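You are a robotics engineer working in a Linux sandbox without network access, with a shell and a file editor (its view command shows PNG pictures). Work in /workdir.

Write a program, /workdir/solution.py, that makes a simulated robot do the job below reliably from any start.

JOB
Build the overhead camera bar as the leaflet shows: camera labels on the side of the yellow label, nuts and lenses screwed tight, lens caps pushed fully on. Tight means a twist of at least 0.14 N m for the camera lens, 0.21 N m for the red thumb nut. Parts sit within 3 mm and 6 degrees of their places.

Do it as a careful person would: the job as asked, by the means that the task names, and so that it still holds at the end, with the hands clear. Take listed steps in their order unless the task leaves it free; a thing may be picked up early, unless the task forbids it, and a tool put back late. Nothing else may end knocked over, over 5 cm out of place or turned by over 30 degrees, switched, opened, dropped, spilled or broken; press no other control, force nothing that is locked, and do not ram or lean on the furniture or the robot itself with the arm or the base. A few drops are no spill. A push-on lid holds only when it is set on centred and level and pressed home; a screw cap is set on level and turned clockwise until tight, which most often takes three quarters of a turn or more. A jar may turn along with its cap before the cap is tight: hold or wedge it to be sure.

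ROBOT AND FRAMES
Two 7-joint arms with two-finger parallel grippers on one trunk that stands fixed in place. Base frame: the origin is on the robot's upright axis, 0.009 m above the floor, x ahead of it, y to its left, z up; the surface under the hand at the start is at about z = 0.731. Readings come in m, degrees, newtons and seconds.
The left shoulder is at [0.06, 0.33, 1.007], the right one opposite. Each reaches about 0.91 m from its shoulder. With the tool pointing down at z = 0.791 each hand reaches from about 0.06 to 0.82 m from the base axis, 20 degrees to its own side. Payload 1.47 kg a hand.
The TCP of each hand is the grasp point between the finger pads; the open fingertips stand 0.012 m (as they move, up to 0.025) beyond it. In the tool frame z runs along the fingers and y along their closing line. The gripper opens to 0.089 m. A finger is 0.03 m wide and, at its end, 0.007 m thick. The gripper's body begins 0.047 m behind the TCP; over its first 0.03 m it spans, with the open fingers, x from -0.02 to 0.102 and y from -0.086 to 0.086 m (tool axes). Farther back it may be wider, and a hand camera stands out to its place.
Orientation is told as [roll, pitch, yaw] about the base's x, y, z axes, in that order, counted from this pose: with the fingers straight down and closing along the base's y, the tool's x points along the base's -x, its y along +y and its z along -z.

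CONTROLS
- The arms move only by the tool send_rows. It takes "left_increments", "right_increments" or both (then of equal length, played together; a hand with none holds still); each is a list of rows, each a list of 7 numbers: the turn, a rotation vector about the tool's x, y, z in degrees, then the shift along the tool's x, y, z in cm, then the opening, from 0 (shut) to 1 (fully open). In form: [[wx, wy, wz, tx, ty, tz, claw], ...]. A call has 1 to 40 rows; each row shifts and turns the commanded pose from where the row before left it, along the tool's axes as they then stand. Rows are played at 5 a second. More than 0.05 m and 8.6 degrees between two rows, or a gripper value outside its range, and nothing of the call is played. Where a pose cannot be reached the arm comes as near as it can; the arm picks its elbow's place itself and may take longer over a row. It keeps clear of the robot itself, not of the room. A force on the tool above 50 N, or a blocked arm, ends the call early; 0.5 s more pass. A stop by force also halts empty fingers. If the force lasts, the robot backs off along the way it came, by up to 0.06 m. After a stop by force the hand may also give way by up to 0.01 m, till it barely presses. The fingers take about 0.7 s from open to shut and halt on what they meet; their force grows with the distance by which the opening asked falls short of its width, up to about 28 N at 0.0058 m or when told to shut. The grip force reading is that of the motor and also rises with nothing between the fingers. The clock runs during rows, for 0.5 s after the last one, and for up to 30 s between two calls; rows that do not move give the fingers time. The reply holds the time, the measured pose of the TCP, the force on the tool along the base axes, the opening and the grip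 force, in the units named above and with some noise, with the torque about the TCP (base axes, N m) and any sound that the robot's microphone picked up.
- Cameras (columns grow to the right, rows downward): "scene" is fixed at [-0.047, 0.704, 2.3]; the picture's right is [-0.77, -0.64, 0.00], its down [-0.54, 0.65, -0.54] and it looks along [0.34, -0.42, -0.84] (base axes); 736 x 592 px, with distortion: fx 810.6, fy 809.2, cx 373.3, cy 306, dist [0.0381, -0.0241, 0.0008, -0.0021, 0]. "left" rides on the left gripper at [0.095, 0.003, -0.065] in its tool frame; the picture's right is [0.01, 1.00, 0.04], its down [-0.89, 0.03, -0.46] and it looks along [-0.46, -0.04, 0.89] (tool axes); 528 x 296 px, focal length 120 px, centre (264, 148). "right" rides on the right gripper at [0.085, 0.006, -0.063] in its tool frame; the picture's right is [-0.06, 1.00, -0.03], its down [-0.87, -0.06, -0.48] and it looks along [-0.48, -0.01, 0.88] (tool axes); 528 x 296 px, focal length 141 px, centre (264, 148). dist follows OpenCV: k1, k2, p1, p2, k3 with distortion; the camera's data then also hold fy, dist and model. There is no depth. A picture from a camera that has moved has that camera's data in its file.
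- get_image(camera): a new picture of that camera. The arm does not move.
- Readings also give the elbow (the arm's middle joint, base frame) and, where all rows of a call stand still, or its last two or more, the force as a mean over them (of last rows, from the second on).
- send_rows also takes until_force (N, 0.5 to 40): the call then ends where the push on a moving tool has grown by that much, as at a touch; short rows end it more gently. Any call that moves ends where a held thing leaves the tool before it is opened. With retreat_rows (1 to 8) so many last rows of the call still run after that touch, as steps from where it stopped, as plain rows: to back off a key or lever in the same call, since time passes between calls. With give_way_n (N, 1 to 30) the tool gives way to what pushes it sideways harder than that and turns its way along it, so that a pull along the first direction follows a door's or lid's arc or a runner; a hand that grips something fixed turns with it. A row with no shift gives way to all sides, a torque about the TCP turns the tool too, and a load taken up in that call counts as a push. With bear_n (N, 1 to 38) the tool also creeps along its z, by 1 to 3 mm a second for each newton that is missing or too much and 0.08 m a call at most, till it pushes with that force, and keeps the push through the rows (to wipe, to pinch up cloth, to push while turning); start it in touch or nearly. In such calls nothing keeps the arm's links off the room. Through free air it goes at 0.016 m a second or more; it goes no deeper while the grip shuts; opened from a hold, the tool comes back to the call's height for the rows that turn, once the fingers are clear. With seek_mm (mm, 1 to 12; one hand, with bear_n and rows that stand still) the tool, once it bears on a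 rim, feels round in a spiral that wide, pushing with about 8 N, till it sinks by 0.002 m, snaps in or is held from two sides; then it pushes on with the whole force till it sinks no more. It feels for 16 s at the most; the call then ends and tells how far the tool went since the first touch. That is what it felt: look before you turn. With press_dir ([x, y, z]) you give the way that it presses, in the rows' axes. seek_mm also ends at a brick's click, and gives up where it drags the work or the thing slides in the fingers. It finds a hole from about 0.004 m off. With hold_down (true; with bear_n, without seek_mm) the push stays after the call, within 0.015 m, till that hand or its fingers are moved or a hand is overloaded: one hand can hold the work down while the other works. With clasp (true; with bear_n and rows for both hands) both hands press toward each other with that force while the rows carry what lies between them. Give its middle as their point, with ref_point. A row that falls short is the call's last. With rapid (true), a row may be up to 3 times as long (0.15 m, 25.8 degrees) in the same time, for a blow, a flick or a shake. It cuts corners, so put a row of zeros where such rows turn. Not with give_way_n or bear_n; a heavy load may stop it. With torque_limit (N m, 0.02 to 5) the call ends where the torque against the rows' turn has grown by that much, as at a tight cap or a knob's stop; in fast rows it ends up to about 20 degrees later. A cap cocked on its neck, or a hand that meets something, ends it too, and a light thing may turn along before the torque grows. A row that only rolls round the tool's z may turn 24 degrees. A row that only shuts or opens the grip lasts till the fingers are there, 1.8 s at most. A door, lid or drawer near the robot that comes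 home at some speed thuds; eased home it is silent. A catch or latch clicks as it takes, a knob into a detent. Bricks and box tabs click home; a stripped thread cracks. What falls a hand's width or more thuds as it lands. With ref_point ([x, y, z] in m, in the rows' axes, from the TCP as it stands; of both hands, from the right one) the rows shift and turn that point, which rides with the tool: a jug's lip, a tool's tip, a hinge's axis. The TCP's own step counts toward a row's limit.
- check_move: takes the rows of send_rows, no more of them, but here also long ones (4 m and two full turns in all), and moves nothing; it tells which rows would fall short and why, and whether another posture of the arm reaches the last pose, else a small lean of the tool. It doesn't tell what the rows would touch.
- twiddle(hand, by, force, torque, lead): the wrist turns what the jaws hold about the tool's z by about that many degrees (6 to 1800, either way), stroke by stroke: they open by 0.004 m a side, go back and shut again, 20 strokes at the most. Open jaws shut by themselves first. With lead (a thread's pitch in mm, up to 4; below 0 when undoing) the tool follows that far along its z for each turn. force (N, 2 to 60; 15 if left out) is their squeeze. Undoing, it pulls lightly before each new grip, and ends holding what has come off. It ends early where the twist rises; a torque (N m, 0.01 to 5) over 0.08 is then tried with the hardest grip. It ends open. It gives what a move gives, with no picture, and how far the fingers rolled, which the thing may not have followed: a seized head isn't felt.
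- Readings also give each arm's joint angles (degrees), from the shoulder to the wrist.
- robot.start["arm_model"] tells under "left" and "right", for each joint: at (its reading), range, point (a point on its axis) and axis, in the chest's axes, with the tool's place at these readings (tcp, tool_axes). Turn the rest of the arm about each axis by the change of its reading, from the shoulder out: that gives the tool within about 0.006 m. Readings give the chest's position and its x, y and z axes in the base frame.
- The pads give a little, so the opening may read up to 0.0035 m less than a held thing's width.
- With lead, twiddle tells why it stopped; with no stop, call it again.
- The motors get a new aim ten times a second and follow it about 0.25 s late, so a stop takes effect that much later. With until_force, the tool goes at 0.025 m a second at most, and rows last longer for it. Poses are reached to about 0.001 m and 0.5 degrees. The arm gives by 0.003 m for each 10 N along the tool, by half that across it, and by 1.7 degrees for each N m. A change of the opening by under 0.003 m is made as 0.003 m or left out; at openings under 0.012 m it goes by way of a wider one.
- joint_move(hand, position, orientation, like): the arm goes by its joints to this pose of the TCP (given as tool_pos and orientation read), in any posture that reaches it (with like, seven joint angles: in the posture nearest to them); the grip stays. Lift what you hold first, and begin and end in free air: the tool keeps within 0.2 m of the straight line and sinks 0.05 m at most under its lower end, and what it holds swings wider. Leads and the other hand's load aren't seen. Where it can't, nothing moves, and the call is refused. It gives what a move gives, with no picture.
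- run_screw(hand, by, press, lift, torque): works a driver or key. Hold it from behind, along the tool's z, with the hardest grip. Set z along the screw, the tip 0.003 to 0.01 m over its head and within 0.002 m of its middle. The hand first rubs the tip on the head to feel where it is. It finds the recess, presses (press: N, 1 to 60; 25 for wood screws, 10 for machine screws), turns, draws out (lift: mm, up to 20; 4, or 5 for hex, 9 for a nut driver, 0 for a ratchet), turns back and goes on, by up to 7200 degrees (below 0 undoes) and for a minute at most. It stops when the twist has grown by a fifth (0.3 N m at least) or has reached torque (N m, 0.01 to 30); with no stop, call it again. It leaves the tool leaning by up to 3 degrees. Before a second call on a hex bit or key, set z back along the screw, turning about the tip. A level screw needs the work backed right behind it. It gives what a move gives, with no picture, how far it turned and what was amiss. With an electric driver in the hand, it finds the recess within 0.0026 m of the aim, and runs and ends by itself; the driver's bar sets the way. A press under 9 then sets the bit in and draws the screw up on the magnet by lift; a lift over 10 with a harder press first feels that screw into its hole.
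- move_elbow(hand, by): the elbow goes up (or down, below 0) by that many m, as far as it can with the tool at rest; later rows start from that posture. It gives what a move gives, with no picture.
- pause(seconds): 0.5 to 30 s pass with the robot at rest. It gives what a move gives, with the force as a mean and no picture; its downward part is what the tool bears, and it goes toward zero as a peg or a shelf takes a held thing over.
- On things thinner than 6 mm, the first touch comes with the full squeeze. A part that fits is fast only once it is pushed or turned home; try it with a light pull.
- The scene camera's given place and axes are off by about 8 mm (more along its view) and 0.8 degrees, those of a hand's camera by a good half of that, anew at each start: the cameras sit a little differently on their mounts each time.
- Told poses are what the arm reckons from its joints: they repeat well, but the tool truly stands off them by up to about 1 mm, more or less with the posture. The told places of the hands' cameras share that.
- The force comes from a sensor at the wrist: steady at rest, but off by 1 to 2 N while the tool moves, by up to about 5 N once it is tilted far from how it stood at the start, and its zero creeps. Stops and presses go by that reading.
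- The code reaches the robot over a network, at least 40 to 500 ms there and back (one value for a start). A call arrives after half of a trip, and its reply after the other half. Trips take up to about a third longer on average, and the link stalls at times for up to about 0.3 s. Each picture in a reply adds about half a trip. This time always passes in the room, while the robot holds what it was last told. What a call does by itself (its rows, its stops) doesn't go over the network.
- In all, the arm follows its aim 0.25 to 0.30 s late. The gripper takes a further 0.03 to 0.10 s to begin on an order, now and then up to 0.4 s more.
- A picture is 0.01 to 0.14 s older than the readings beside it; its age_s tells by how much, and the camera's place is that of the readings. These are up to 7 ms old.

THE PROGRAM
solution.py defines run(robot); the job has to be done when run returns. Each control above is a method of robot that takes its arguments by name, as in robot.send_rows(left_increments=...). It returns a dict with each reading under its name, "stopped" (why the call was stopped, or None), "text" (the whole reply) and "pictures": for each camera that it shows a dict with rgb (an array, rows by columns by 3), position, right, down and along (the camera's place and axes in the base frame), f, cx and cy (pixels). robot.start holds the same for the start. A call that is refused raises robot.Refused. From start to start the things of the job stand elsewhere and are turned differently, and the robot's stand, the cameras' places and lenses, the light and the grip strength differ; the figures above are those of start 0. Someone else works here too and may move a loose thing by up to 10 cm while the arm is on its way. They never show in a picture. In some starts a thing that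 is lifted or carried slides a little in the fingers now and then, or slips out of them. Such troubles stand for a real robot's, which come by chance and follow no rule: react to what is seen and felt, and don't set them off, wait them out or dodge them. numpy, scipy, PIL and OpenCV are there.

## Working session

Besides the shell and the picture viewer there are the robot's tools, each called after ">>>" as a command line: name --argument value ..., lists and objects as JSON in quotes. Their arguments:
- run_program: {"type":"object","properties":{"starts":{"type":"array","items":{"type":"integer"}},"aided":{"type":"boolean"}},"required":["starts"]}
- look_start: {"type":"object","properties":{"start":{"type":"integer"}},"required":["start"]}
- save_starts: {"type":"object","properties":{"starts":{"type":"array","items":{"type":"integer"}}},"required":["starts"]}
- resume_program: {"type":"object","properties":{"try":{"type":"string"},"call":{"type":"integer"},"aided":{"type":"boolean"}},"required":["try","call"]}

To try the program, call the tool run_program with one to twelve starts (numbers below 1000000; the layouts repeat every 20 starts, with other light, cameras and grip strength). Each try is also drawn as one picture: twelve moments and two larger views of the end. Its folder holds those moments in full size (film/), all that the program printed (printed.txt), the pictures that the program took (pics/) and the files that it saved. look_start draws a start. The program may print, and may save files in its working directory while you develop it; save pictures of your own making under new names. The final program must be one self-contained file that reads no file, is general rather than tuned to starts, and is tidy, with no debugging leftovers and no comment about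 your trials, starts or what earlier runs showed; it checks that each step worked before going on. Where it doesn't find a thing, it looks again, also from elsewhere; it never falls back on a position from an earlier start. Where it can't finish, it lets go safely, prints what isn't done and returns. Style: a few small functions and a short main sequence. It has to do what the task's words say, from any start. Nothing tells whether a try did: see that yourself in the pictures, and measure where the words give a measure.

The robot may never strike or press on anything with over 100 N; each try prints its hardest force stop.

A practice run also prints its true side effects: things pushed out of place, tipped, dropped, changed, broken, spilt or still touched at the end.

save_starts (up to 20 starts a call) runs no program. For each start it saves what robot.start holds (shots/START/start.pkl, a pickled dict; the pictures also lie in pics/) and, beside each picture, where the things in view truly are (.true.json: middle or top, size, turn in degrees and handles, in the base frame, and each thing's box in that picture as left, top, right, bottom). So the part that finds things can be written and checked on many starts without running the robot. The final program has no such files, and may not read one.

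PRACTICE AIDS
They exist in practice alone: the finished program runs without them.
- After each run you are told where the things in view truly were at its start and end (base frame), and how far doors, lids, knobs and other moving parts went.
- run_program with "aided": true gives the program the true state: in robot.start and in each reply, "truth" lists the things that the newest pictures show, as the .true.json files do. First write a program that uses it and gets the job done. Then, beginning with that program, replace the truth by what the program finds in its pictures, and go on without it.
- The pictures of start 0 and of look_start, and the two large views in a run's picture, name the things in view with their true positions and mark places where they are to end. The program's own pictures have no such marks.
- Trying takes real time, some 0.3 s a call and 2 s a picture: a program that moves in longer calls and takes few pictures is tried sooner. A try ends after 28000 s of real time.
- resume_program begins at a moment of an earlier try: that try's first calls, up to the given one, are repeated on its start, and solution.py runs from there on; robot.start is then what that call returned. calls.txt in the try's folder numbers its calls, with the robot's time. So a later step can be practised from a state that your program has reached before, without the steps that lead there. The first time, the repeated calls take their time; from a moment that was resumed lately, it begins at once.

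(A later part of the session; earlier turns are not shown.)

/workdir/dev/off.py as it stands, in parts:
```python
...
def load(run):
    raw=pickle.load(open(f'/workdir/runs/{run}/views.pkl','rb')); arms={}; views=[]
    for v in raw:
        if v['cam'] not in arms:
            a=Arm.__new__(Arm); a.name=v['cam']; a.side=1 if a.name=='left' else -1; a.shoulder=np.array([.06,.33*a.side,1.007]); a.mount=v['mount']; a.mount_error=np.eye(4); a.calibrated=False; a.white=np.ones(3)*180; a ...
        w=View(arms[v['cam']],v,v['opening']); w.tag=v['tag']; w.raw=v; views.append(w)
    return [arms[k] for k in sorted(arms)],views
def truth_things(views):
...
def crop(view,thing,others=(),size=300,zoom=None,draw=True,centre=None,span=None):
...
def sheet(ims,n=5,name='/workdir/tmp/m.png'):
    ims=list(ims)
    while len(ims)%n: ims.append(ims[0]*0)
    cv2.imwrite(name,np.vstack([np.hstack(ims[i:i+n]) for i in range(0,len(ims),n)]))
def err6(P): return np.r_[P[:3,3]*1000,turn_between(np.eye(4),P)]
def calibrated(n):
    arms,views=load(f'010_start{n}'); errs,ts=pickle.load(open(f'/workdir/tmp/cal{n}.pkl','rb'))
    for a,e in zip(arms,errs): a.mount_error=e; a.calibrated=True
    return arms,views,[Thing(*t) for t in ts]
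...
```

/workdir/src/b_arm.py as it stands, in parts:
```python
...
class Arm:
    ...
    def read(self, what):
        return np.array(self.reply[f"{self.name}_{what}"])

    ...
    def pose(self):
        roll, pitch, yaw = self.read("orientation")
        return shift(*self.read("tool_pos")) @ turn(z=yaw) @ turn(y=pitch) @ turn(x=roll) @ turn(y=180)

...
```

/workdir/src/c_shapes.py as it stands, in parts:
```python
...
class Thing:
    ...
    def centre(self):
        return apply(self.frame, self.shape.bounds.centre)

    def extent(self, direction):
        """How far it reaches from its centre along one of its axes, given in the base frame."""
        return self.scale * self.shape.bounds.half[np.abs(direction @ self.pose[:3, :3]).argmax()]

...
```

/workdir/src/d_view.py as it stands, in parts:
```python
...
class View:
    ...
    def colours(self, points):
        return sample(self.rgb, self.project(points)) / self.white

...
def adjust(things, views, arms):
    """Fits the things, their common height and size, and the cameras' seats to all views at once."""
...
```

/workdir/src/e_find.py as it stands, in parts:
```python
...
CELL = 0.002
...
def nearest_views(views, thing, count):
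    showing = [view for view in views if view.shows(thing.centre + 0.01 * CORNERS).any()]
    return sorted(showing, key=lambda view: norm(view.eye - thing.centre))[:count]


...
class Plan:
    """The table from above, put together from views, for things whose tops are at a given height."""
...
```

```bash
cd /workdir && cat src/e_find.py && cat dev/off.py dev/t7.py dev/e14.py dev/mock.py
```

```text
# ---------------------------------------------------------------- finding things

CELL = 0.002
QUARTERS = [turn(z=90 * k) for k in range(4)]
LYING, FLIPPED = turn(y=-90), turn(y=180)


def nearest_views(views, thing, count):
    showing = [view for view in views if view.shows(thing.centre + 0.01 * CORNERS).any()]
    return sorted(showing, key=lambda view: norm(view.eye - thing.centre))[:count]


def judge(thing, views, others, doubts=FLAT, slack=3):
    """Fits a thing to the views; returns how well its edges and colours then agree with them, from 0 to 1."""
    edges = fit(thing, nearest_views(views, thing, 4), others, doubts, slack)
    alike, area = np.sum([view.compare(thing, others) for view in nearest_views(views, thing, 10)] + [(0, 1)], axis=0)
    return edges * alike / area


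def best_way_round(thing, views, others, tumbled=False, slack=3):
    """Of the ways in which a thing can lie with the same outline, the best fitting one, and its score."""
    turns = {"bar": QUARTERS[::2], "camera": QUARTERS}.get(thing.kind, QUARTERS[:1])
    if tumbled and thing.kind == "camera":
        turns = [a @ b for a in turns for b in [turns[0], FLIPPED] + [LYING @ spin for spin in turns]]
    elif thing.kind not in ("bar", "plate", "spacer") and (tumbled or abs(thing.pose[2, 2]) < 0.5):
        turns = [turns[0], FLIPPED]
    options = [thing.turned(rotation, thing.centre[2] - thing.extent(Z)) for rotation in turns]
    scores = [judge(option, views, others, slack=slack) for option in options]
    return max(scores), options[np.argmax(scores)]


class Plan:
    """The table from above, put together from views, for things whose tops are at a given height."""

    def __init__(self, views, height, others=()):
        eyes = np.array([view.eye[:2] for view in views])
        (x0, y0), (x1, y1) = eyes.min(0) - 0.26, eyes.max(0) + 0.26
        self.points = np.mgrid[x0:x1:CELL, y0:y1:CELL, 0:1][..., 0].transpose(1, 2, 0) + height * Z
        screens = [other for other in others if other.kind == "leaflet"]
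        total = np.full(self.points.shape[:2], 0.01)
        colours, grain = np.zeros(self.points.shape), np.zeros(total.shape, complex)
        for view, (row, column) in zip(views, np.int32((eyes - (x0, y0)) / CELL)):
            near = np.s_[max(row - 130, 0):row + 130, max(column - 130, 0):column + 130]
            points = self.points[near]
            weight = view.shows(points, screens) * (view.eye[2] - height) ** 6 / norm(points - view.eye, axis=-1) ** 8
            seen = view.colours(points)
            ahead, aside = np.gradient(np.log(seen + 0.2), axis=(0, 1))
            squared = ((ahead + 1j * aside) ** 2).mean(-1)
            grain[near] += weight * squared / (np.abs(squared) + 0.05 ** 2)
            colours[near] += weight[..., None] * seen
            total[near] += weight
        # The grain tells how sharp an edge is and, by twice its angle, which way it runs.
        self.colours, self.grain = colours / total[..., None], ndimage.gaussian_filter(grain / total, 0.7)

    def mean_over(self, image, points, weights=1.0):
        """At each cell, the mean of the weighted image over the points, counted from that cell."""
        cells = np.int32(np.round(points[:, :2] / CELL))
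        reach = np.abs(cells).max(0)
        kernel = np.zeros(2 * reach + 1, np.float32)
        np.add.at(kernel, tuple((cells + reach).T), weights / len(points))
        return cv2.filter2D(np.float32(image), -1, kernel, borderType=cv2.BORDER_CONSTANT)

    def candidates(self, model, yaws, others, with_colour=True):
        """Copies of a model, which stands at the origin, in the places that look most like it."""
        points, directions = model.edges(10 * Z)
        points, directions = apply(model.frame, points), directions @ model.pose[:3, :3].T
        shown = ~model.hides(points, 10 * Z) & (np.abs(points[:, 2] - self.points[0, 0, 2]) < 0.02)
        points, grain = points[shown], -(directions[shown] @ [1, 1j, 0]) ** 2
        skin, normals, colours = model.shape.skin
        shares = np.maximum(normals @ model.pose[2, :3], 0)
        alike = likeness(self.colours, np.average(colours, axis=0, weights=shares))
        best, best_yaw = np.zeros(alike.shape), np.zeros(alike.shape)
        for yaw in yaws:
            outline, turned = apply(turn(z=yaw), points), grain * np.exp(2j * np.radians(yaw))
            score = (0.1 + self.mean_over(self.grain.real, outline, turned.real)
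                     + self.mean_over(self.grain.imag, outline, turned.imag))
            if with_colour:
                score *= self.mean_over(alike, apply(turn(z=yaw) @ model.frame, skin), shares / shares.mean())
            best, best_yaw = np.maximum(best, score), np.where(score > best, yaw, best_yaw)
        peaks = np.argwhere((best == ndimage.maximum_filter(best, 15)) & (best > 0.06))
        for row, column in sorted(peaks, key=lambda cell: -best[tuple(cell)]):
            place = self.points[row, column]
            if all(other.distance(place) > 6 * MM for other in others):
                yield model.moved(shift(*place * LEVEL) @ turn(z=best_yaw[row, column]) @ model.pose)


def find(model, count, views, others, tumbled=False, slack=3):
    """The things most like a model, with their scores; the model rests at the origin as they should."""
    is_round = model.kind not in ("bar", "plate", "camera")
    lying = abs(model.pose[2, 2]) < 0.5
    yaws = [0, 10, 20] if is_round and not lying else range(0, 180, 2 if model.kind in ("bar", "plate") else 15)
    plan = Plan(views, model.centre[2] + (0.3 if is_round and lying else 1) * model.extent(Z) * (model.kind != "bar")
                - 0.016 * (model.kind == "bar"), others)
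    guesses = itertools.islice(plan.candidates(model, yaws, others), count + 2)
    scored = [best_way_round(guess, views, others, tumbled, slack) for guess in guesses]
    found = []
    for score, thing in sorted(scored, key=lambda entry: -entry[0]):
        if all(norm(thing.centre - other.centre) > 0.015 for _, other in found):
            found.append((score, thing))
    return found


def find_leaflet(views, table):
    model = Thing("leaflet", shift(z=table) @ turn(y=-62))
    guesses = (guess for guess in Plan(views, table).candidates(model, range(-24, 25, 1), [], with_colour=False)
               if 0.74 < guess.pose[0, 3] < 0.95)
    options = [Thing("leaflet", guess.pose @ shift(y=aside), scale) for guess in itertools.islice(guesses, 2)
               for aside in (-0.02, 0, 0.02) for scale in (0.94, 0.98, 1.02, 1.06)]
    return max(options, key=lambda option: fit(option, nearest_views(views, option, 8), slack=2))


# offline helpers: exec src and load recorded views
import glob,pickle,types,sys,time,os
for f in sorted(glob.glob('/workdir/src/[a-y]_*.py')): exec(compile(open(f).read(),f,'exec'))
np.set_printoptions(precision=4,suppress=True,linewidth=200)
NAMES={'camera bar':'bar','clamp plate':'plate','blue camera':'camera','ring light':'ring light','orange lens cap':'cap','bar spacer':'spacer','camera lens':'lens','red thumb nut':'nut'}
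def load(run):
    raw=pickle.load(open(f'/workdir/runs/{run}/views.pkl','rb')); arms={}; views=[]
    for v in raw:
        if v['cam'] not in arms:
            a=Arm.__new__(Arm); a.name=v['cam']; a.side=1 if a.name=='left' else -1; a.shoulder=np.array([.06,.33*a.side,1.007]); a.mount=v['mount']; a.mount_error=np.eye(4); a.calibrated=False; a.white=np.ones(3)*180; arms[a.name]=a
        w=View(arms[v['cam']],v,v['opening']); w.tag=v['tag']; w.raw=v; views.append(w)
    return [arms[k] for k in sorted(arms)],views
def truth_things(views):
    T={}
    for v in views:
        for t in v.raw['truth']: T[t['name'],tuple(t['centre'])]=t
    s=[t['size'][0]/.35 for t in T.values() if t['name']=='camera bar'][0]; out=[]
    for t in T.values():
        if t['name'] not in NAMES: continue
        k=NAMES[t['name']]; P=shift(*t['centre'])@turn(z=t['yaw'])
        if t['tilt']==90: P=P@turn(y=-90)
        out.append(Thing(k,P@shift(z=-t['size'][2]/2),s))
    z0=np.mean([t.pose[2,3] for t in out if t.kind not in('lens','plate')])
    for t in out:
        if t.kind not in('lens','plate'): t.pose[2,3]=z0
    return out
def crop(view,thing,others=(),size=300,zoom=None,draw=True,centre=None,span=None):
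    pts,px,nr=view.edges(thing,others)
    if len(px)<3: return np.zeros((size,size,3),np.uint8)
    c=(px.min(0)+px.max(0))/2 if centre is None else view.project(centre); r=span or (px.max(0)-px.min(0)).max()/2+6
    k=size/2/r; M=np.array([[k,0,size/2-k*c[0]],[0,k,size/2-k*c[1]]])
    im=cv2.warpAffine(np.ascontiguousarray(view.raw['rgb'][:,:,::-1]),M,(size,size),flags=cv2.INTER_CUBIC)
    im=(255*(im/255.)**.7).astype(np.uint8)
    if draw:
        for p in px@M[:,:2].T+M[:,2]: cv2.circle(im,tuple(np.round(p*16).astype(int)),14,(0,255,0),-1,cv2.LINE_AA,4)
    return im
def sheet(ims,n=5,name='/workdir/tmp/m.png'):
    ims=list(ims)
    while len(ims)%n: ims.append(ims[0]*0)
    cv2.imwrite(name,np.vstack([np.hstack(ims[i:i+n]) for i in range(0,len(ims),n)]))
def err6(P): return np.r_[P[:3,3]*1000,turn_between(np.eye(4),P)]
def calibrated(n):
    arms,views=load(f'010_start{n}'); errs,ts=pickle.load(open(f'/workdir/tmp/cal{n}.pkl','rb'))
    for a,e in zip(arms,errs): a.mount_error=e; a.calibrated=True
    return arms,views,[Thing(*t) for t in ts]
def regress(sets,maxd=.22):
    from collections import defaultdict
    G=defaultdict(list)
    for views,things in sets:
        for v in views:
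            for t in things:
                if norm(t.pose[:3,3]-v.pose[:3,3])>maxd+(.1 if t.kind in('bar','plate') else 0): continue
                m=v.match(t,things)
                if not m: continue
                push=m.slopes()[0][:,:3]@t.frame[:3,:3]; miss=m.misses()
                for k,s in enumerate(SHAPES[t.kind]):
                    q=m.points-s.centre; b=np.abs(q[:,:2])-s.half[:2]+s.corner
                    on=np.abs(norm(np.maximum(b,0),axis=1)-s.corner)<1e-4
                    n=unit(np.maximum(b,0)*np.sign(q[:,:2]))
                    for name,sel in (('top',np.abs(q[:,2]-s.half[2])<1e-6),('bot',np.abs(q[:,2]+s.half[2])<1e-6),('side',np.abs(q[:,2])<s.half[2]-1e-6)):
                        i=on&sel
                        G[t.kind,tuple(np.round(np.r_[2*s.half[:2],s.centre[2]-s.half[2],s.centre[2]+s.half[2]]*1000,1).tolist()),name].append(np.c_[(push[i,:2]*n[i]).sum(1)/2000,push[i,2]/1000,miss[i],m.weights[i]])
    for key,r in G.items():
        r=np.vstack(r)
        if len(r)<150: continue
        x=np.zeros(2)
        for _ in range(20):
            w=r[:,3]/(1+((r[:,2]-r[:,:2]@x)/.7)**2)**2; x=np.linalg.solve(r[:,:2].T*w@r[:,:2]+np.eye(2),r[:,:2].T*w@r[:,2])
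        print(key,len(r),'dD %.2f dz %.2f mad %.2f w %.2f'%(*x,np.median(np.abs(r[:,2]-r[:,:2]@x)),r[:,3].mean()))
exec(open('/workdir/dev/off.py').read())
COUNTS={'bar':1,'plate':1,'camera':3,'cap':3,'nut':2,'lens':3,'ring light':3,'spacer':2}
def cmp(t,things):
    ts=[u for u in things if u.kind==t.kind]
    if not ts: return '?'
    u=min(ts,key=lambda u:norm(u.centre-t.centre)); d=norm(u.centre-t.centre)*1000
    ax=2 if t.kind not in('bar','camera','plate') else 0
    a=np.degrees(np.arccos(np.clip(u.pose[:3,ax]@t.pose[:3,ax],-1,1)))
    if t.kind=='plate': a=min(a,180-a)
    return 'x' if d>6 else 'ok' if d<2 and a<6 else '%.1fmm/%.0f'%(d,a)
for n in map(int,sys.argv[1:]):
    arms,views,things=calibrated(n); bar=[t for t in things if t.kind=='bar'][0]; z0=bar.pose[2,3]; s=bar.scale
    views=[v for v in views if v.tag=='survey']; others=[]; t0=time.time()
    l=find_leaflet(views,z0); print(n,'leaflet',l.pose[:2,3],heading(l.pose[:,0]).round(1),l.scale,round(time.time()-t0,1))
    others=[l]
    for k,c in COUNTS.items():
        t0=time.time(); m=Thing(k,np.eye(4),s).turned(LYING if k=='lens' else np.eye(4),z0+.011*(k=='plate'))
        f=find(m,c,views,others); others+=[t for _,t in f[:c]]
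        print('  ',k,' '.join('%.2f:%s'%(sc,cmp(t,things)) for sc,t in f),'%.1fs'%(time.time()-t0))
def viewpoint(arm, spot, height, twist, lean):
    outward = heading(spot - arm.shoulder)
    for yaw, tilt in itertools.product((twist, twist / 2, 0), (lean, 15, 30, 0)):
        pose = tool_pose(spot * LEVEL + height * Z, outward + yaw, tilt)
        pose = shift(*(spot - (pose @ arm.mount)[:3, 3]) * LEVEL) @ pose
        if arm.joints(pose): return pose
def run(robot):
    L,R=Arm(robot,'left'),Arm(robot,'right')
    park=lambda a: tool_pose([0.3,a.side*0.62,1.05],a.side*50)
    R.swing(park(R)); E=[]
    for a in (L,R):
        for k,(y,x) in enumerate((y,x) for i,y in enumerate((.08,.28,.48,.66)) for x in (.42,.6,.77)[::(-1)**i]):
            g=viewpoint(a,np.array([x,y*a.side,0]),.9,(70,-70,0)[k%3] if x<.7 else 0,(0,25)[k%2] if x<.7 else 10)
            if k==0: a.swing(at_height(g,.98))
            a.move(g,.04,wrap(heading(g[:3,1])-heading(a.aim[:3,1])))
            E.append(np.r_[(a.pose-g)[:3,3]*1000,a.read('joint angles')[2]])
            pic(a,'early'); a.play([a.aim]); pic(a,'survey')
        a.move(at_height(a.aim,.98)); a.swing(park(a))
    E=np.array(E); print(np.round(E[:12].mean(0),1),np.round(E[12:].mean(0),1),np.round(abs(E).max(0),1))
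    if abs([t for t in robot.start['truth'] if t['name']=='camera bar'][0]['yaw']-109)<2:
        L.swing(tool_pose([.45,.12,.92],0)); R.swing(tool_pose([.45,-.3,1.05],90,80)); R.move(tool_pose([.45,-.08,1.05],90,80))
        for yaw in (0,-90,90):
            L.swing(tool_pose([.45,.12,.92],yaw)); L.set_opening(.05); v=pic(R,'hand'); v['other']=L.pose
        pic(R,'x')
import pickle,sys,runpy,json,numpy as np,os
from scipy.spatial.transform import Rotation as Rot
D=np.diag([-1.,1,-1])
class Robot:
    class Refused(Exception): pass
    def __init__(s,n):
        s.start=pickle.load(open(f'/workdir/shots/{n}/start.pkl','rb'))
        s.start['truth']=json.load(open(f'/workdir/shots/{n}/pics/000_scene.true.json'))['things']
        s.r=dict(s.start); s.n=0
    def put(s,h,p,R):
        s.r=dict(s.r); s.r[h+'_tool_pos']=list(p); s.r[h+'_orientation']=list(Rot.from_matrix(R@D).as_euler('xyz',degrees=True)); s.n+=1
        P=np.eye(4);P[:3,:3]=R;P[:3,3]=p
        a=G['Arm'].__new__(G['Arm']); a.side=1 if h=='left' else -1; a.shoulder=np.array([.06,.33*a.side,1.007])
        q=a.joints(P,0,175)
        if q is None: print('MOCK unreachable',h,np.round(p,3),np.round(s.r[h+'_orientation']))
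        else: s.r[h+'_joint angles']=q
        return s.r
    def send_rows(s,**k):
        json.dumps(k)
        for h in ('left','right'):
            if h+'_increments' in k:
                p=np.array(s.r[h+'_tool_pos']);R=Rot.from_euler('xyz',s.r[h+'_orientation'],degrees=True).as_matrix()@D
                for r in k[h+'_increments']:
                    assert np.linalg.norm(r[3:6])<=5 and (np.linalg.norm(r[:3])<=8.6 or (np.linalg.norm(r[:2])<1e-6 and abs(r[2])<=24)) and 0<=r[6]<=1,r
                    p=p+R@np.array(r[3:6])/100;R=R@Rot.from_rotvec(r[:3],degrees=True).as_matrix(); s.r['clock']+=.2
                s.put(h,p,R); s.r['clock']+=.7
        return s.r
    def joint_move(s,hand,position,orientation,like=None):
        json.dumps([position,orientation,like]); s.r['clock']+=3
        return s.put(hand,np.array(position),Rot.from_euler('xyz',orientation,degrees=True).as_matrix()@D)
    def pause(s,seconds): s.r['clock']+=seconds; return s.r
    def get_image(s,camera): return dict(pictures=s.start['pictures'],truth=s.start['truth'])
os.chdir('/workdir/tmp')
G=runpy.run_path('/workdir/solution.py')
for n in sys.argv[1:]:
    r=Robot(int(n)); G['run'](r); print(n,'ok',r.n,round(r.r['clock']))
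```

```bash
cd /workdir && cat dev/mech.py
```

```text
import pickle, time
VIEWS=[]
def st(a,tag):
    p=a.pose; e=(p[:3,3]-a.aim[:3,3])*1000
    print(f"{tag}: t={a.reply['clock']} xy={p[:2,3]} h={1000*(p[2,3]-Z0):.1f} e={np.round(e,1)} F={a.read('force')} T={a.read('ft_torque')} w={a.read('opening')} gf={a.read('grip_force')}", (a.reply['stopped'] or '')[:150], a.reply.get('sound',''))
def pic(a,tag=''):
    r=a.robot.get_image(camera=a.name); v=dict(r['pictures'][a.name]); v.update(tag=tag,cam=a.name,tool=a.pose,mount=a.mount,opening=float(a.read('opening')),truth=r.get('truth'),q=a.read('joint angles')); VIEWS.append(v); pickle.dump(VIEWS,open('views.pkl','wb')); return v
def tr(a,name,near=None,show=True):
    ts=[t for t in pic(a,name)['truth'] if name in t['name']]
    if near is not None: ts=sorted(ts,key=lambda t:norm(np.array(t['centre'][:2])-near))[:1]
    if show: print('  truth',[(t['centre'],t['yaw'],t['tilt'],t['foot_top_z']) for t in ts])
    return ts
def pick(a,xy,yaw,w,tip,tag,H=0.14,name=None,lean=0):
    a.claw=min(1,(w+.02)/.089)
    for i in range(3):
        a.travel(tool_pose([*xy,Z0+H],yaw,lean)); a.move(tool_pose([*xy,Z0+.075],yaw,lean))
        ts=tr(a,name or tag,xy,False)
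        if not ts or norm(np.array(ts[0]['centre'][:2])-xy)<.003: break
        print('moved',xy,ts[0]['centre']); xy=np.array(ts[0]['centre'][:2]); a.move(at_height(a.aim,Z0+H))
    a.move(tool_pose([*xy,Z0+tip+finger_length(w)],yaw,lean),.005,until_force=3)
    a.set_opening(0); st(a,tag+' grip')
    a.move(at_height(a.aim,Z0+H)); a.play([a.aim]*3); st(a,tag+' up'); pic(a,tag+' held')
def place(a,xy,yaw,top,bottom,tag,H=0.14,force=6):
    a.travel(tool_pose([*xy,Z0+H],yaw)); a.move(tool_pose([*xy,Z0+top],yaw)); st(a,tag+' over'); pic(a,tag+' over')
    a.move(tool_pose([*xy,Z0+bottom],yaw),.002,until_force=force); a.reply['stopped']=str(a.reply['stopped'])[:14]; st(a,tag+' down')
def release(a,w,tag,H=0.14):
    a.set_opening(w+.012); a.move(at_height(a.aim,Z0+H)); tr(a,tag,a.aim[:2,3])
def extra(a):
    known=('clock','left','right','chest')
    print('   TEXT',[l[:200] for l in a.reply['text'].split('\n') if not l.startswith(known)])
def tap(a,goal,tag,force=4):
    offs=[(0,0)]+[(r*np.cos(t),r*np.sin(t)) for r,n in((1.2,6),(2.4,12)) for t in np.arange(n)*2*np.pi/n]
    for o in offs:
        g=shift(o[0]/1000,o[1]/1000)@goal
        a.move(at_height(g,a.aim[2,3]))
        a.move(shift(z=-.004)@g,.002,until_force=force); a.reply['stopped']=str(a.reply['stopped'])[:8]; st(a,tag+' tap')
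        if a.pose[2,3]<goal[2,3]+.002: return True
        a.move(shift(z=.003)@a.aim)
```

View /workdir/start0/pics/000_scene.png

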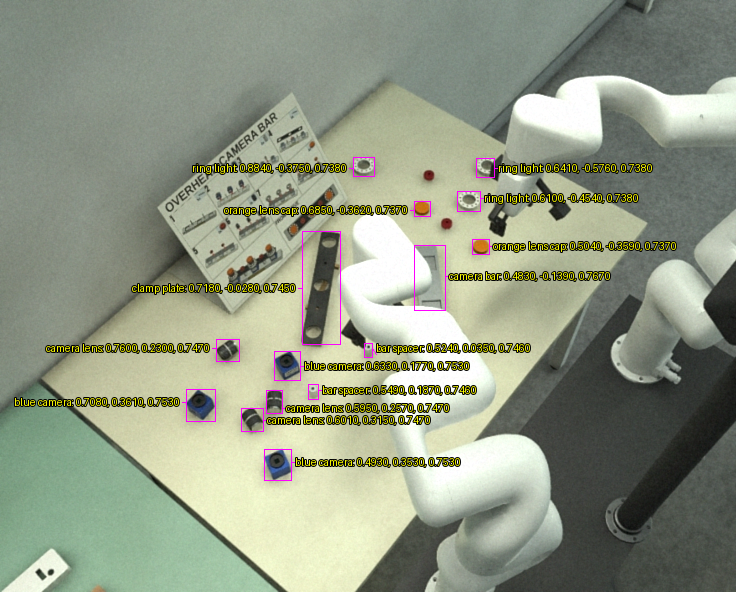

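```bash
cd /workdir && cat dev/t1.py dev/t5.py && ls runs | tail -30 && cat shots/0/pics/000_scene.true.json | head -c 2500
```

```text
exec(open('/workdir/dev/off.py').read())
for n in (4,5,6,7,11,19):
    arms,views=load(f'010_start{n}'); things=truth_things(views); true=[t.pose.copy() for t in things]; s0=things[0].scale
    t0=time.time(); adjust(things,views,arms)
    print(n,round(time.time()-t0,1),'s',np.round(err6(arms[0].mount_error),2),np.round(err6(arms[1].mount_error),2),round(things[0].scale/s0,4))
    e=np.array([t.pose[:3,3]-p[:3,3] for t,p in zip(things,true)])*1000; print('   mean',np.round(e.mean(0),2),'sd',np.round(e.std(0),2))
    pickle.dump(([a.mount_error for a in arms],[(t.kind,t.pose,t.scale) for t in things]),open(f'/workdir/tmp/cal{n}.pkl','wb'))
exec(open('/workdir/dev/off.py').read())
ims=[]
for n in (4,5,6,7,11,19):
    arms,views,things=calibrated(n); z0=[t for t in things if t.kind=='bar'][0].pose[2,3]
    gx,gy=np.mgrid[1.1:.2:-.002,.75:-.85:-.002]; P=np.stack([gx,gy,gx*0+z0],-1); acc=0; ws=1e-12
    for v in views:
        d=v.pose[:3,3]-P; w=v.shows(P)*(d[...,2]/norm(d,axis=-1))**10
        acc=acc+w[...,None]*sample(v.rgb,v.project(P)); ws=ws+w
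    im=(acc/ws[...,None]).astype(np.uint8)[:,:,::-1].copy()
    for x in np.arange(.3,1.1,.1):
        for y in np.arange(-.8,.75,.1): cv2.circle(im,(int(round((.75-y)/.002)),int(round((1.1-x)/.002))),1+2*int(abs(y)<.01),(255,0,255),-1)
    cv2.putText(im,str(n),(5,20),0,.7,(0,0,255),2); ims.append(im)
sheet(ims,2)
009_start19
009_start2
009_start4
009_start5
009_start6
009_start7
010_start11
010_start19
010_start4
010_start5
010_start6
010_start7
011_start21
012_start21
013_start21
014_start21
015_start21
016_start21
017_start21
018_start21
019_start21
020_start21
021_start22
021_start23
021_start25
021_start26
021_start27
021_start28
021_start39
021_start40
{"time_s": 0.0, "things": [{"name": "camera bar", "centre": [0.483, -0.139, 0.767], "size": [0.351, 0.056, 0.072], "yaw": -47.0, "tilt": 0, "foot_top_z": [0.731, 0.803], "box": [414, 245, 445, 310]}, {"name": "clamp plate", "centre": [0.718, -0.028, 0.745], "size": [0.311, 0.046, 0.005], "yaw": 123.0, "tilt": 0, "foot_top_z": [0.742, 0.747], "box": [302, 231, 340, 344]}, {"name": "blue camera", "centre": [0.493, 0.353, 0.753], "size": [0.04, 0.04, 0.044], "yaw": 156.0, "tilt": 0, "foot_top_z": [0.731, 0.775], "box": [264, 449, 291, 480]}, {"name": "ring light", "centre": [0.641, -0.576, 0.738], "size": [0.054, 0.054, 0.014], "yaw": 108.0, "tilt": 0, "foot_top_z": [0.731, 0.745], "box": [476, 158, 494, 177]}, {"name": "orange lens cap", "centre": [0.747, -0.241, 0.737], "size": [0.038, 0.038, 0.012], "yaw": 141.0, "tilt": 0, "foot_top_z": [0.731, 0.743]}, {"name": "blue camera", "centre": [0.708, 0.361, 0.753], "size": [0.04, 0.04, 0.044], "yaw": 6.0, "tilt": 0, "foot_top_z": [0.731, 0.775], "box": [186, 389, 215, 421]}, {"name": "ring light", "centre": [0.884, -0.375, 0.738], "size": [0.054, 0.054, 0.014], "yaw": 58.0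, "tilt": 0, "foot_top_z": [0.731, 0.745], "box": [353, 157, 374, 176]}, {"name": "orange lens cap", "centre": [0.504, -0.359, 0.737], "size": [0.038, 0.038, 0.012], "yaw": 88.0, "tilt": 0, "foot_top_z": [0.731, 0.743], "box": [472, 239, 489, 254]}, {"name": "blue camera", "centre": [0.633, 0.177, 0.753], "size": [0.04, 0.04, 0.044], "yaw": -108.0, "tilt": 0, "foot_top_z": [0.731, 0.775], "box": [274, 351, 300, 380]}, {"name": "ring light", "centre": [0.61, -0.454, 0.738], "size": [0.054, 0.054, 0.014], "yaw": 115.0, "tilt": 0, "foot_top_z": [0.731, 0.745], "box": [457, 191, 480, 211]}, {"name": "orange lens cap", "centre": [0.685, -0.362, 0.737], "size": [0.038, 0.038, 0.012], "yaw": -21.0, "tilt": 0, "foot_top_z": [0.731, 0.743], "box": [414, 201, 430, 216]}, {"name": "bar spacer", "centre": [0.549, 0.187, 0.746], "size": [0.018, 0.018, 0.03], "yaw": -91.0, "tilt": 0, "foot_top_z": [0.731, 0.761], "box": [308, 384, 318, 399]}, {"name": "bar spacer", "centre": [0.524, 0.035, 0.746], "size": [0.018, 0.018, 0.03], "yaw": 35.0, "tilt": 0, "foot_top_z": [0.731, 0.761], "box": [364, 343, 372, 357]}, {"name": "camera lens", "centre": [0.601, 0.315, 0.747], "size": [0.032, 0.032, 0.04], "yaw": 166.0, "tilt": 90, "foot_top_z": [0.731, 0.763], "box": [241, 408, 263, 431]}, {"name": "camera lens", "centre": [0.76, 0.23, 0.747], "size": [0.032, 0.032, 0
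```

```bash
cd /workdir && cat > dev/t1.py <<'EOF'
exec(open('/workdir/dev/off.py').read())
for n in (40,22,23,28,39,26,25,27):
    arms,views=load(f'021_start{n}'); views=[v for v in views if v.tag=='early']; things=truth_things(views); true=[t.pose.copy() for t in things]; s0=things[0].scale
    t0=time.time(); adjust(things,views,arms)
    print(n,len(things),round(time.time()-t0,1),'s',np.round(err6(arms[0].mount_error),2),np.round(err6(arms[1].mount_error),2),round(things[0].scale/s0,4))
    e=np.array([t.pose[:3,3]-p[:3,3] for t,p in zip(things,true)])*1000; print('   mean',np.round(e.mean(0),2),'sd',np.round(e.std(0),2))
    pickle.dump(([a.mount_error for a in arms],[(t.kind,t.pose,t.scale) for t in things]),open(f'/workdir/tmp/cal{n}.pkl','wb'))
EOF
sed -i "s|arms,views=load(f'010_start{n}'); errs|arms,views=load(f'010_start{n}' if n<20 else f'021_start{n}'); views=[v for v in views if n<20 or v.tag=='early']; errs|" dev/off.py; python3 dev/t1.py
```

```text
40 16 3.2 s [ 0.74  2.27 -0.57 -0.29 -0.34 -0.29] [ 6.68  3.44 -0.98  0.12  0.17 -0.  ] 0.9939
   mean [ 0.41 -0.   -0.82] sd [0.41 0.59 0.  ]
22 16 3.3 s [ 1.76  2.    2.96 -0.11 -0.31 -0.22] [-2.44 -5.14  1.1  -0.01  0.15  0.06] 0.9967
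   mean [ 0.06 -0.05  0.04] sd [0.49 0.42 0.  ]
23 16 2.9 s [-3.53 -4.96 -2.04  0.32 -0.15  0.07] [-0.18 -0.62 -8.15 -0.24  0.36  0.01] 0.9946
   mean [ 0.13  0.01 -0.04] sd [0.39 0.4  0.  ]
28 16 3.1 s [ 3.9  -2.47  9.6  -0.07 -0.4   0.73] [ 2.17  1.56  2.27 -0.2   0.31 -0.43] 0.9948
   mean [-0.54 -0.22 -1.68] sd [0.57 0.46 0.  ]
39 16 3.1 s [ 3.26 -0.64 -5.16 -0.38 -0.35 -0.23] [ 2.23  1.93 -4.75 -0.13 -0.39 -0.11] 0.9979
   mean [ 0.79 -0.49 -1.06] sd [2.34 1.68 0.  ]
26 16 3.1 s [-0.97 -0.12  7.17  0.08  0.33 -0.5 ] [-4.81  5.74 -9.48  0.14  0.21  0.09] 0.9976
   mean [-0.82  0.37 -0.21] sd [0.5  0.92 0.  ]
25 16 2.9 s [ 2.87 -0.53  0.04  0.16  0.16  0.16] [-0.85 -1.47 -8.61 -0.1   0.02 -0.13] 0.9971
   mean [-0.52 -0.09 -0.3 ] sd [0.47 0.29 0.  ]
27 16 3.0 s [ 2.36 -0.34 -8.8  -0.37 -0.16  0.18] [-0.13  3.08  4.37  0.14  0.02  0.07] 0.9946
   mean [-0.24 -0.24 -1.05] sd [0.56 0.45 0.  ]
```

```bash
cd /workdir && cat > dev/t10.py <<'EOF'
exec(open('/workdir/dev/off.py').read())
ims=[]
for n in (40,22,23,28):
    arms,views,things=calibrated(n)
    for t in [t for t in things if t.kind==sys.argv[1]][:2]:
        p=Plan(views,t.centre[2]+.3*t.extent(Z)); r,c=np.int32((t.centre-p.points[0,0])[:2]/CELL)
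        ims.append(cv2.resize(np.uint8(np.clip(p.colours[r-20:r+20,c-20:c+20,::-1]*180,0,255)),(150,150),interpolation=cv2.INTER_CUBIC))
        for v in nearest_views(views,t,2): ims+=[crop(v,t,things,150,draw=False),crop(v,t,things,150)]
sheet(ims,10)
EOF
python3 dev/t10.py lens
```

```text
(no output)
```

View /workdir/tmp/m.png

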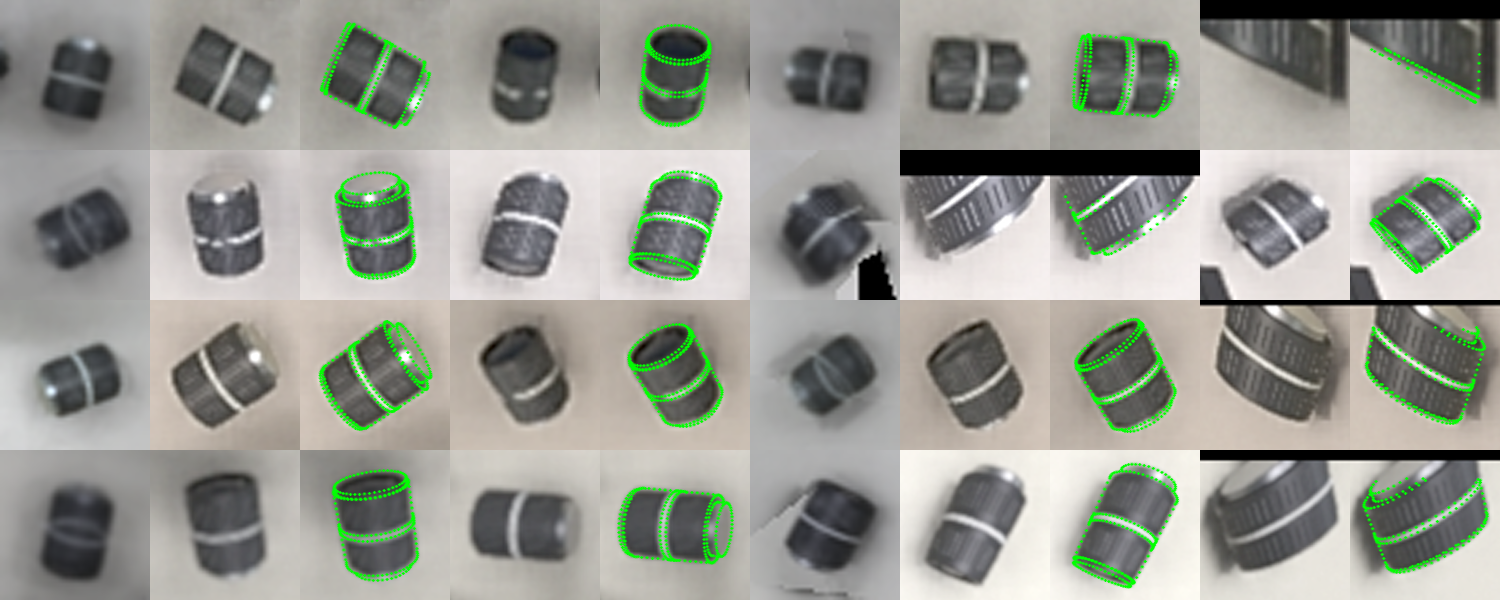

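```bash
cd /workdir && sed -i 's/for n in (40,22,23,28)/for n in (40,22,23,28,39,26)/' dev/t10.py && python3 dev/t10.py spacer
```

```text
(no output)
```

View /workdir/tmp/m.png

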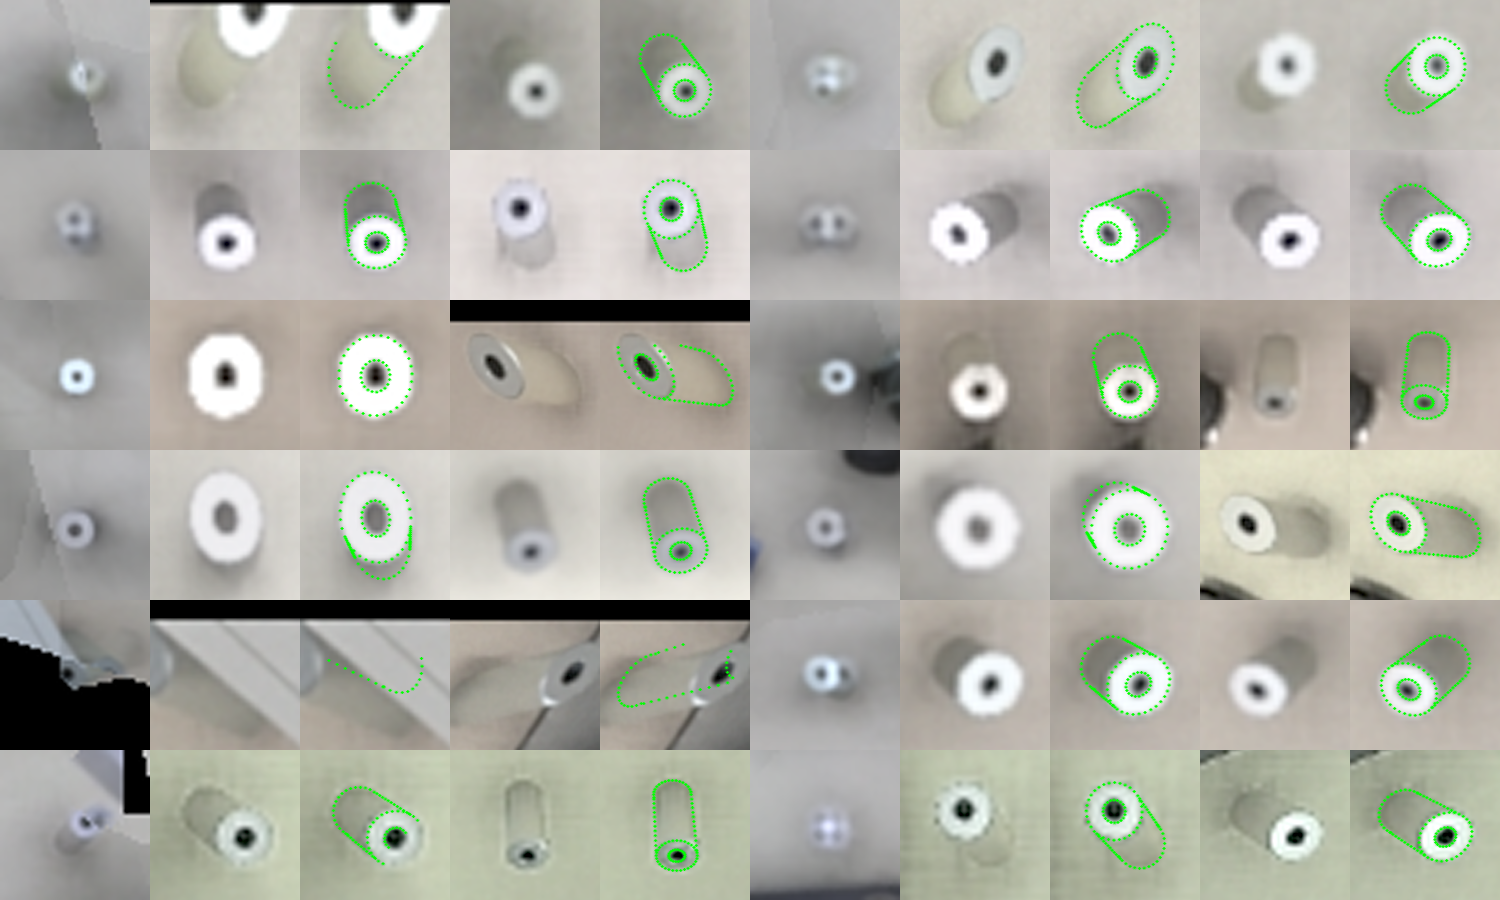

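```bash
cd /workdir && cat > dev/t11.py <<'EOF'
exec(open('/workdir/dev/off.py').read())
ims=[]
for n in (40,22,23,28,39,26):
    arms,views,things=calibrated(n); z0=[t for t in things if t.kind=='bar'][0].pose[2,3]
    p=Plan(views,z0)
    g=np.log(ndimage.gaussian_filter(p.colours,(1,1,0))+.02)
    im=np.uint8(np.clip(p.colours[...,::-1]*200,0,255))
    m=np.uint8(np.clip(np.stack([g.std(-1)/.06,abs(g.mean(-1))/.6,abs(p.grain)/.3],-1)**2,0,1)*255)
    ims+=[cv2.resize(i[::-1,::-1],(750,340)) for i in (im,m)]
sheet(ims[:8],2)
EOF
python3 dev/t11.py
```

```text
(no output)
```

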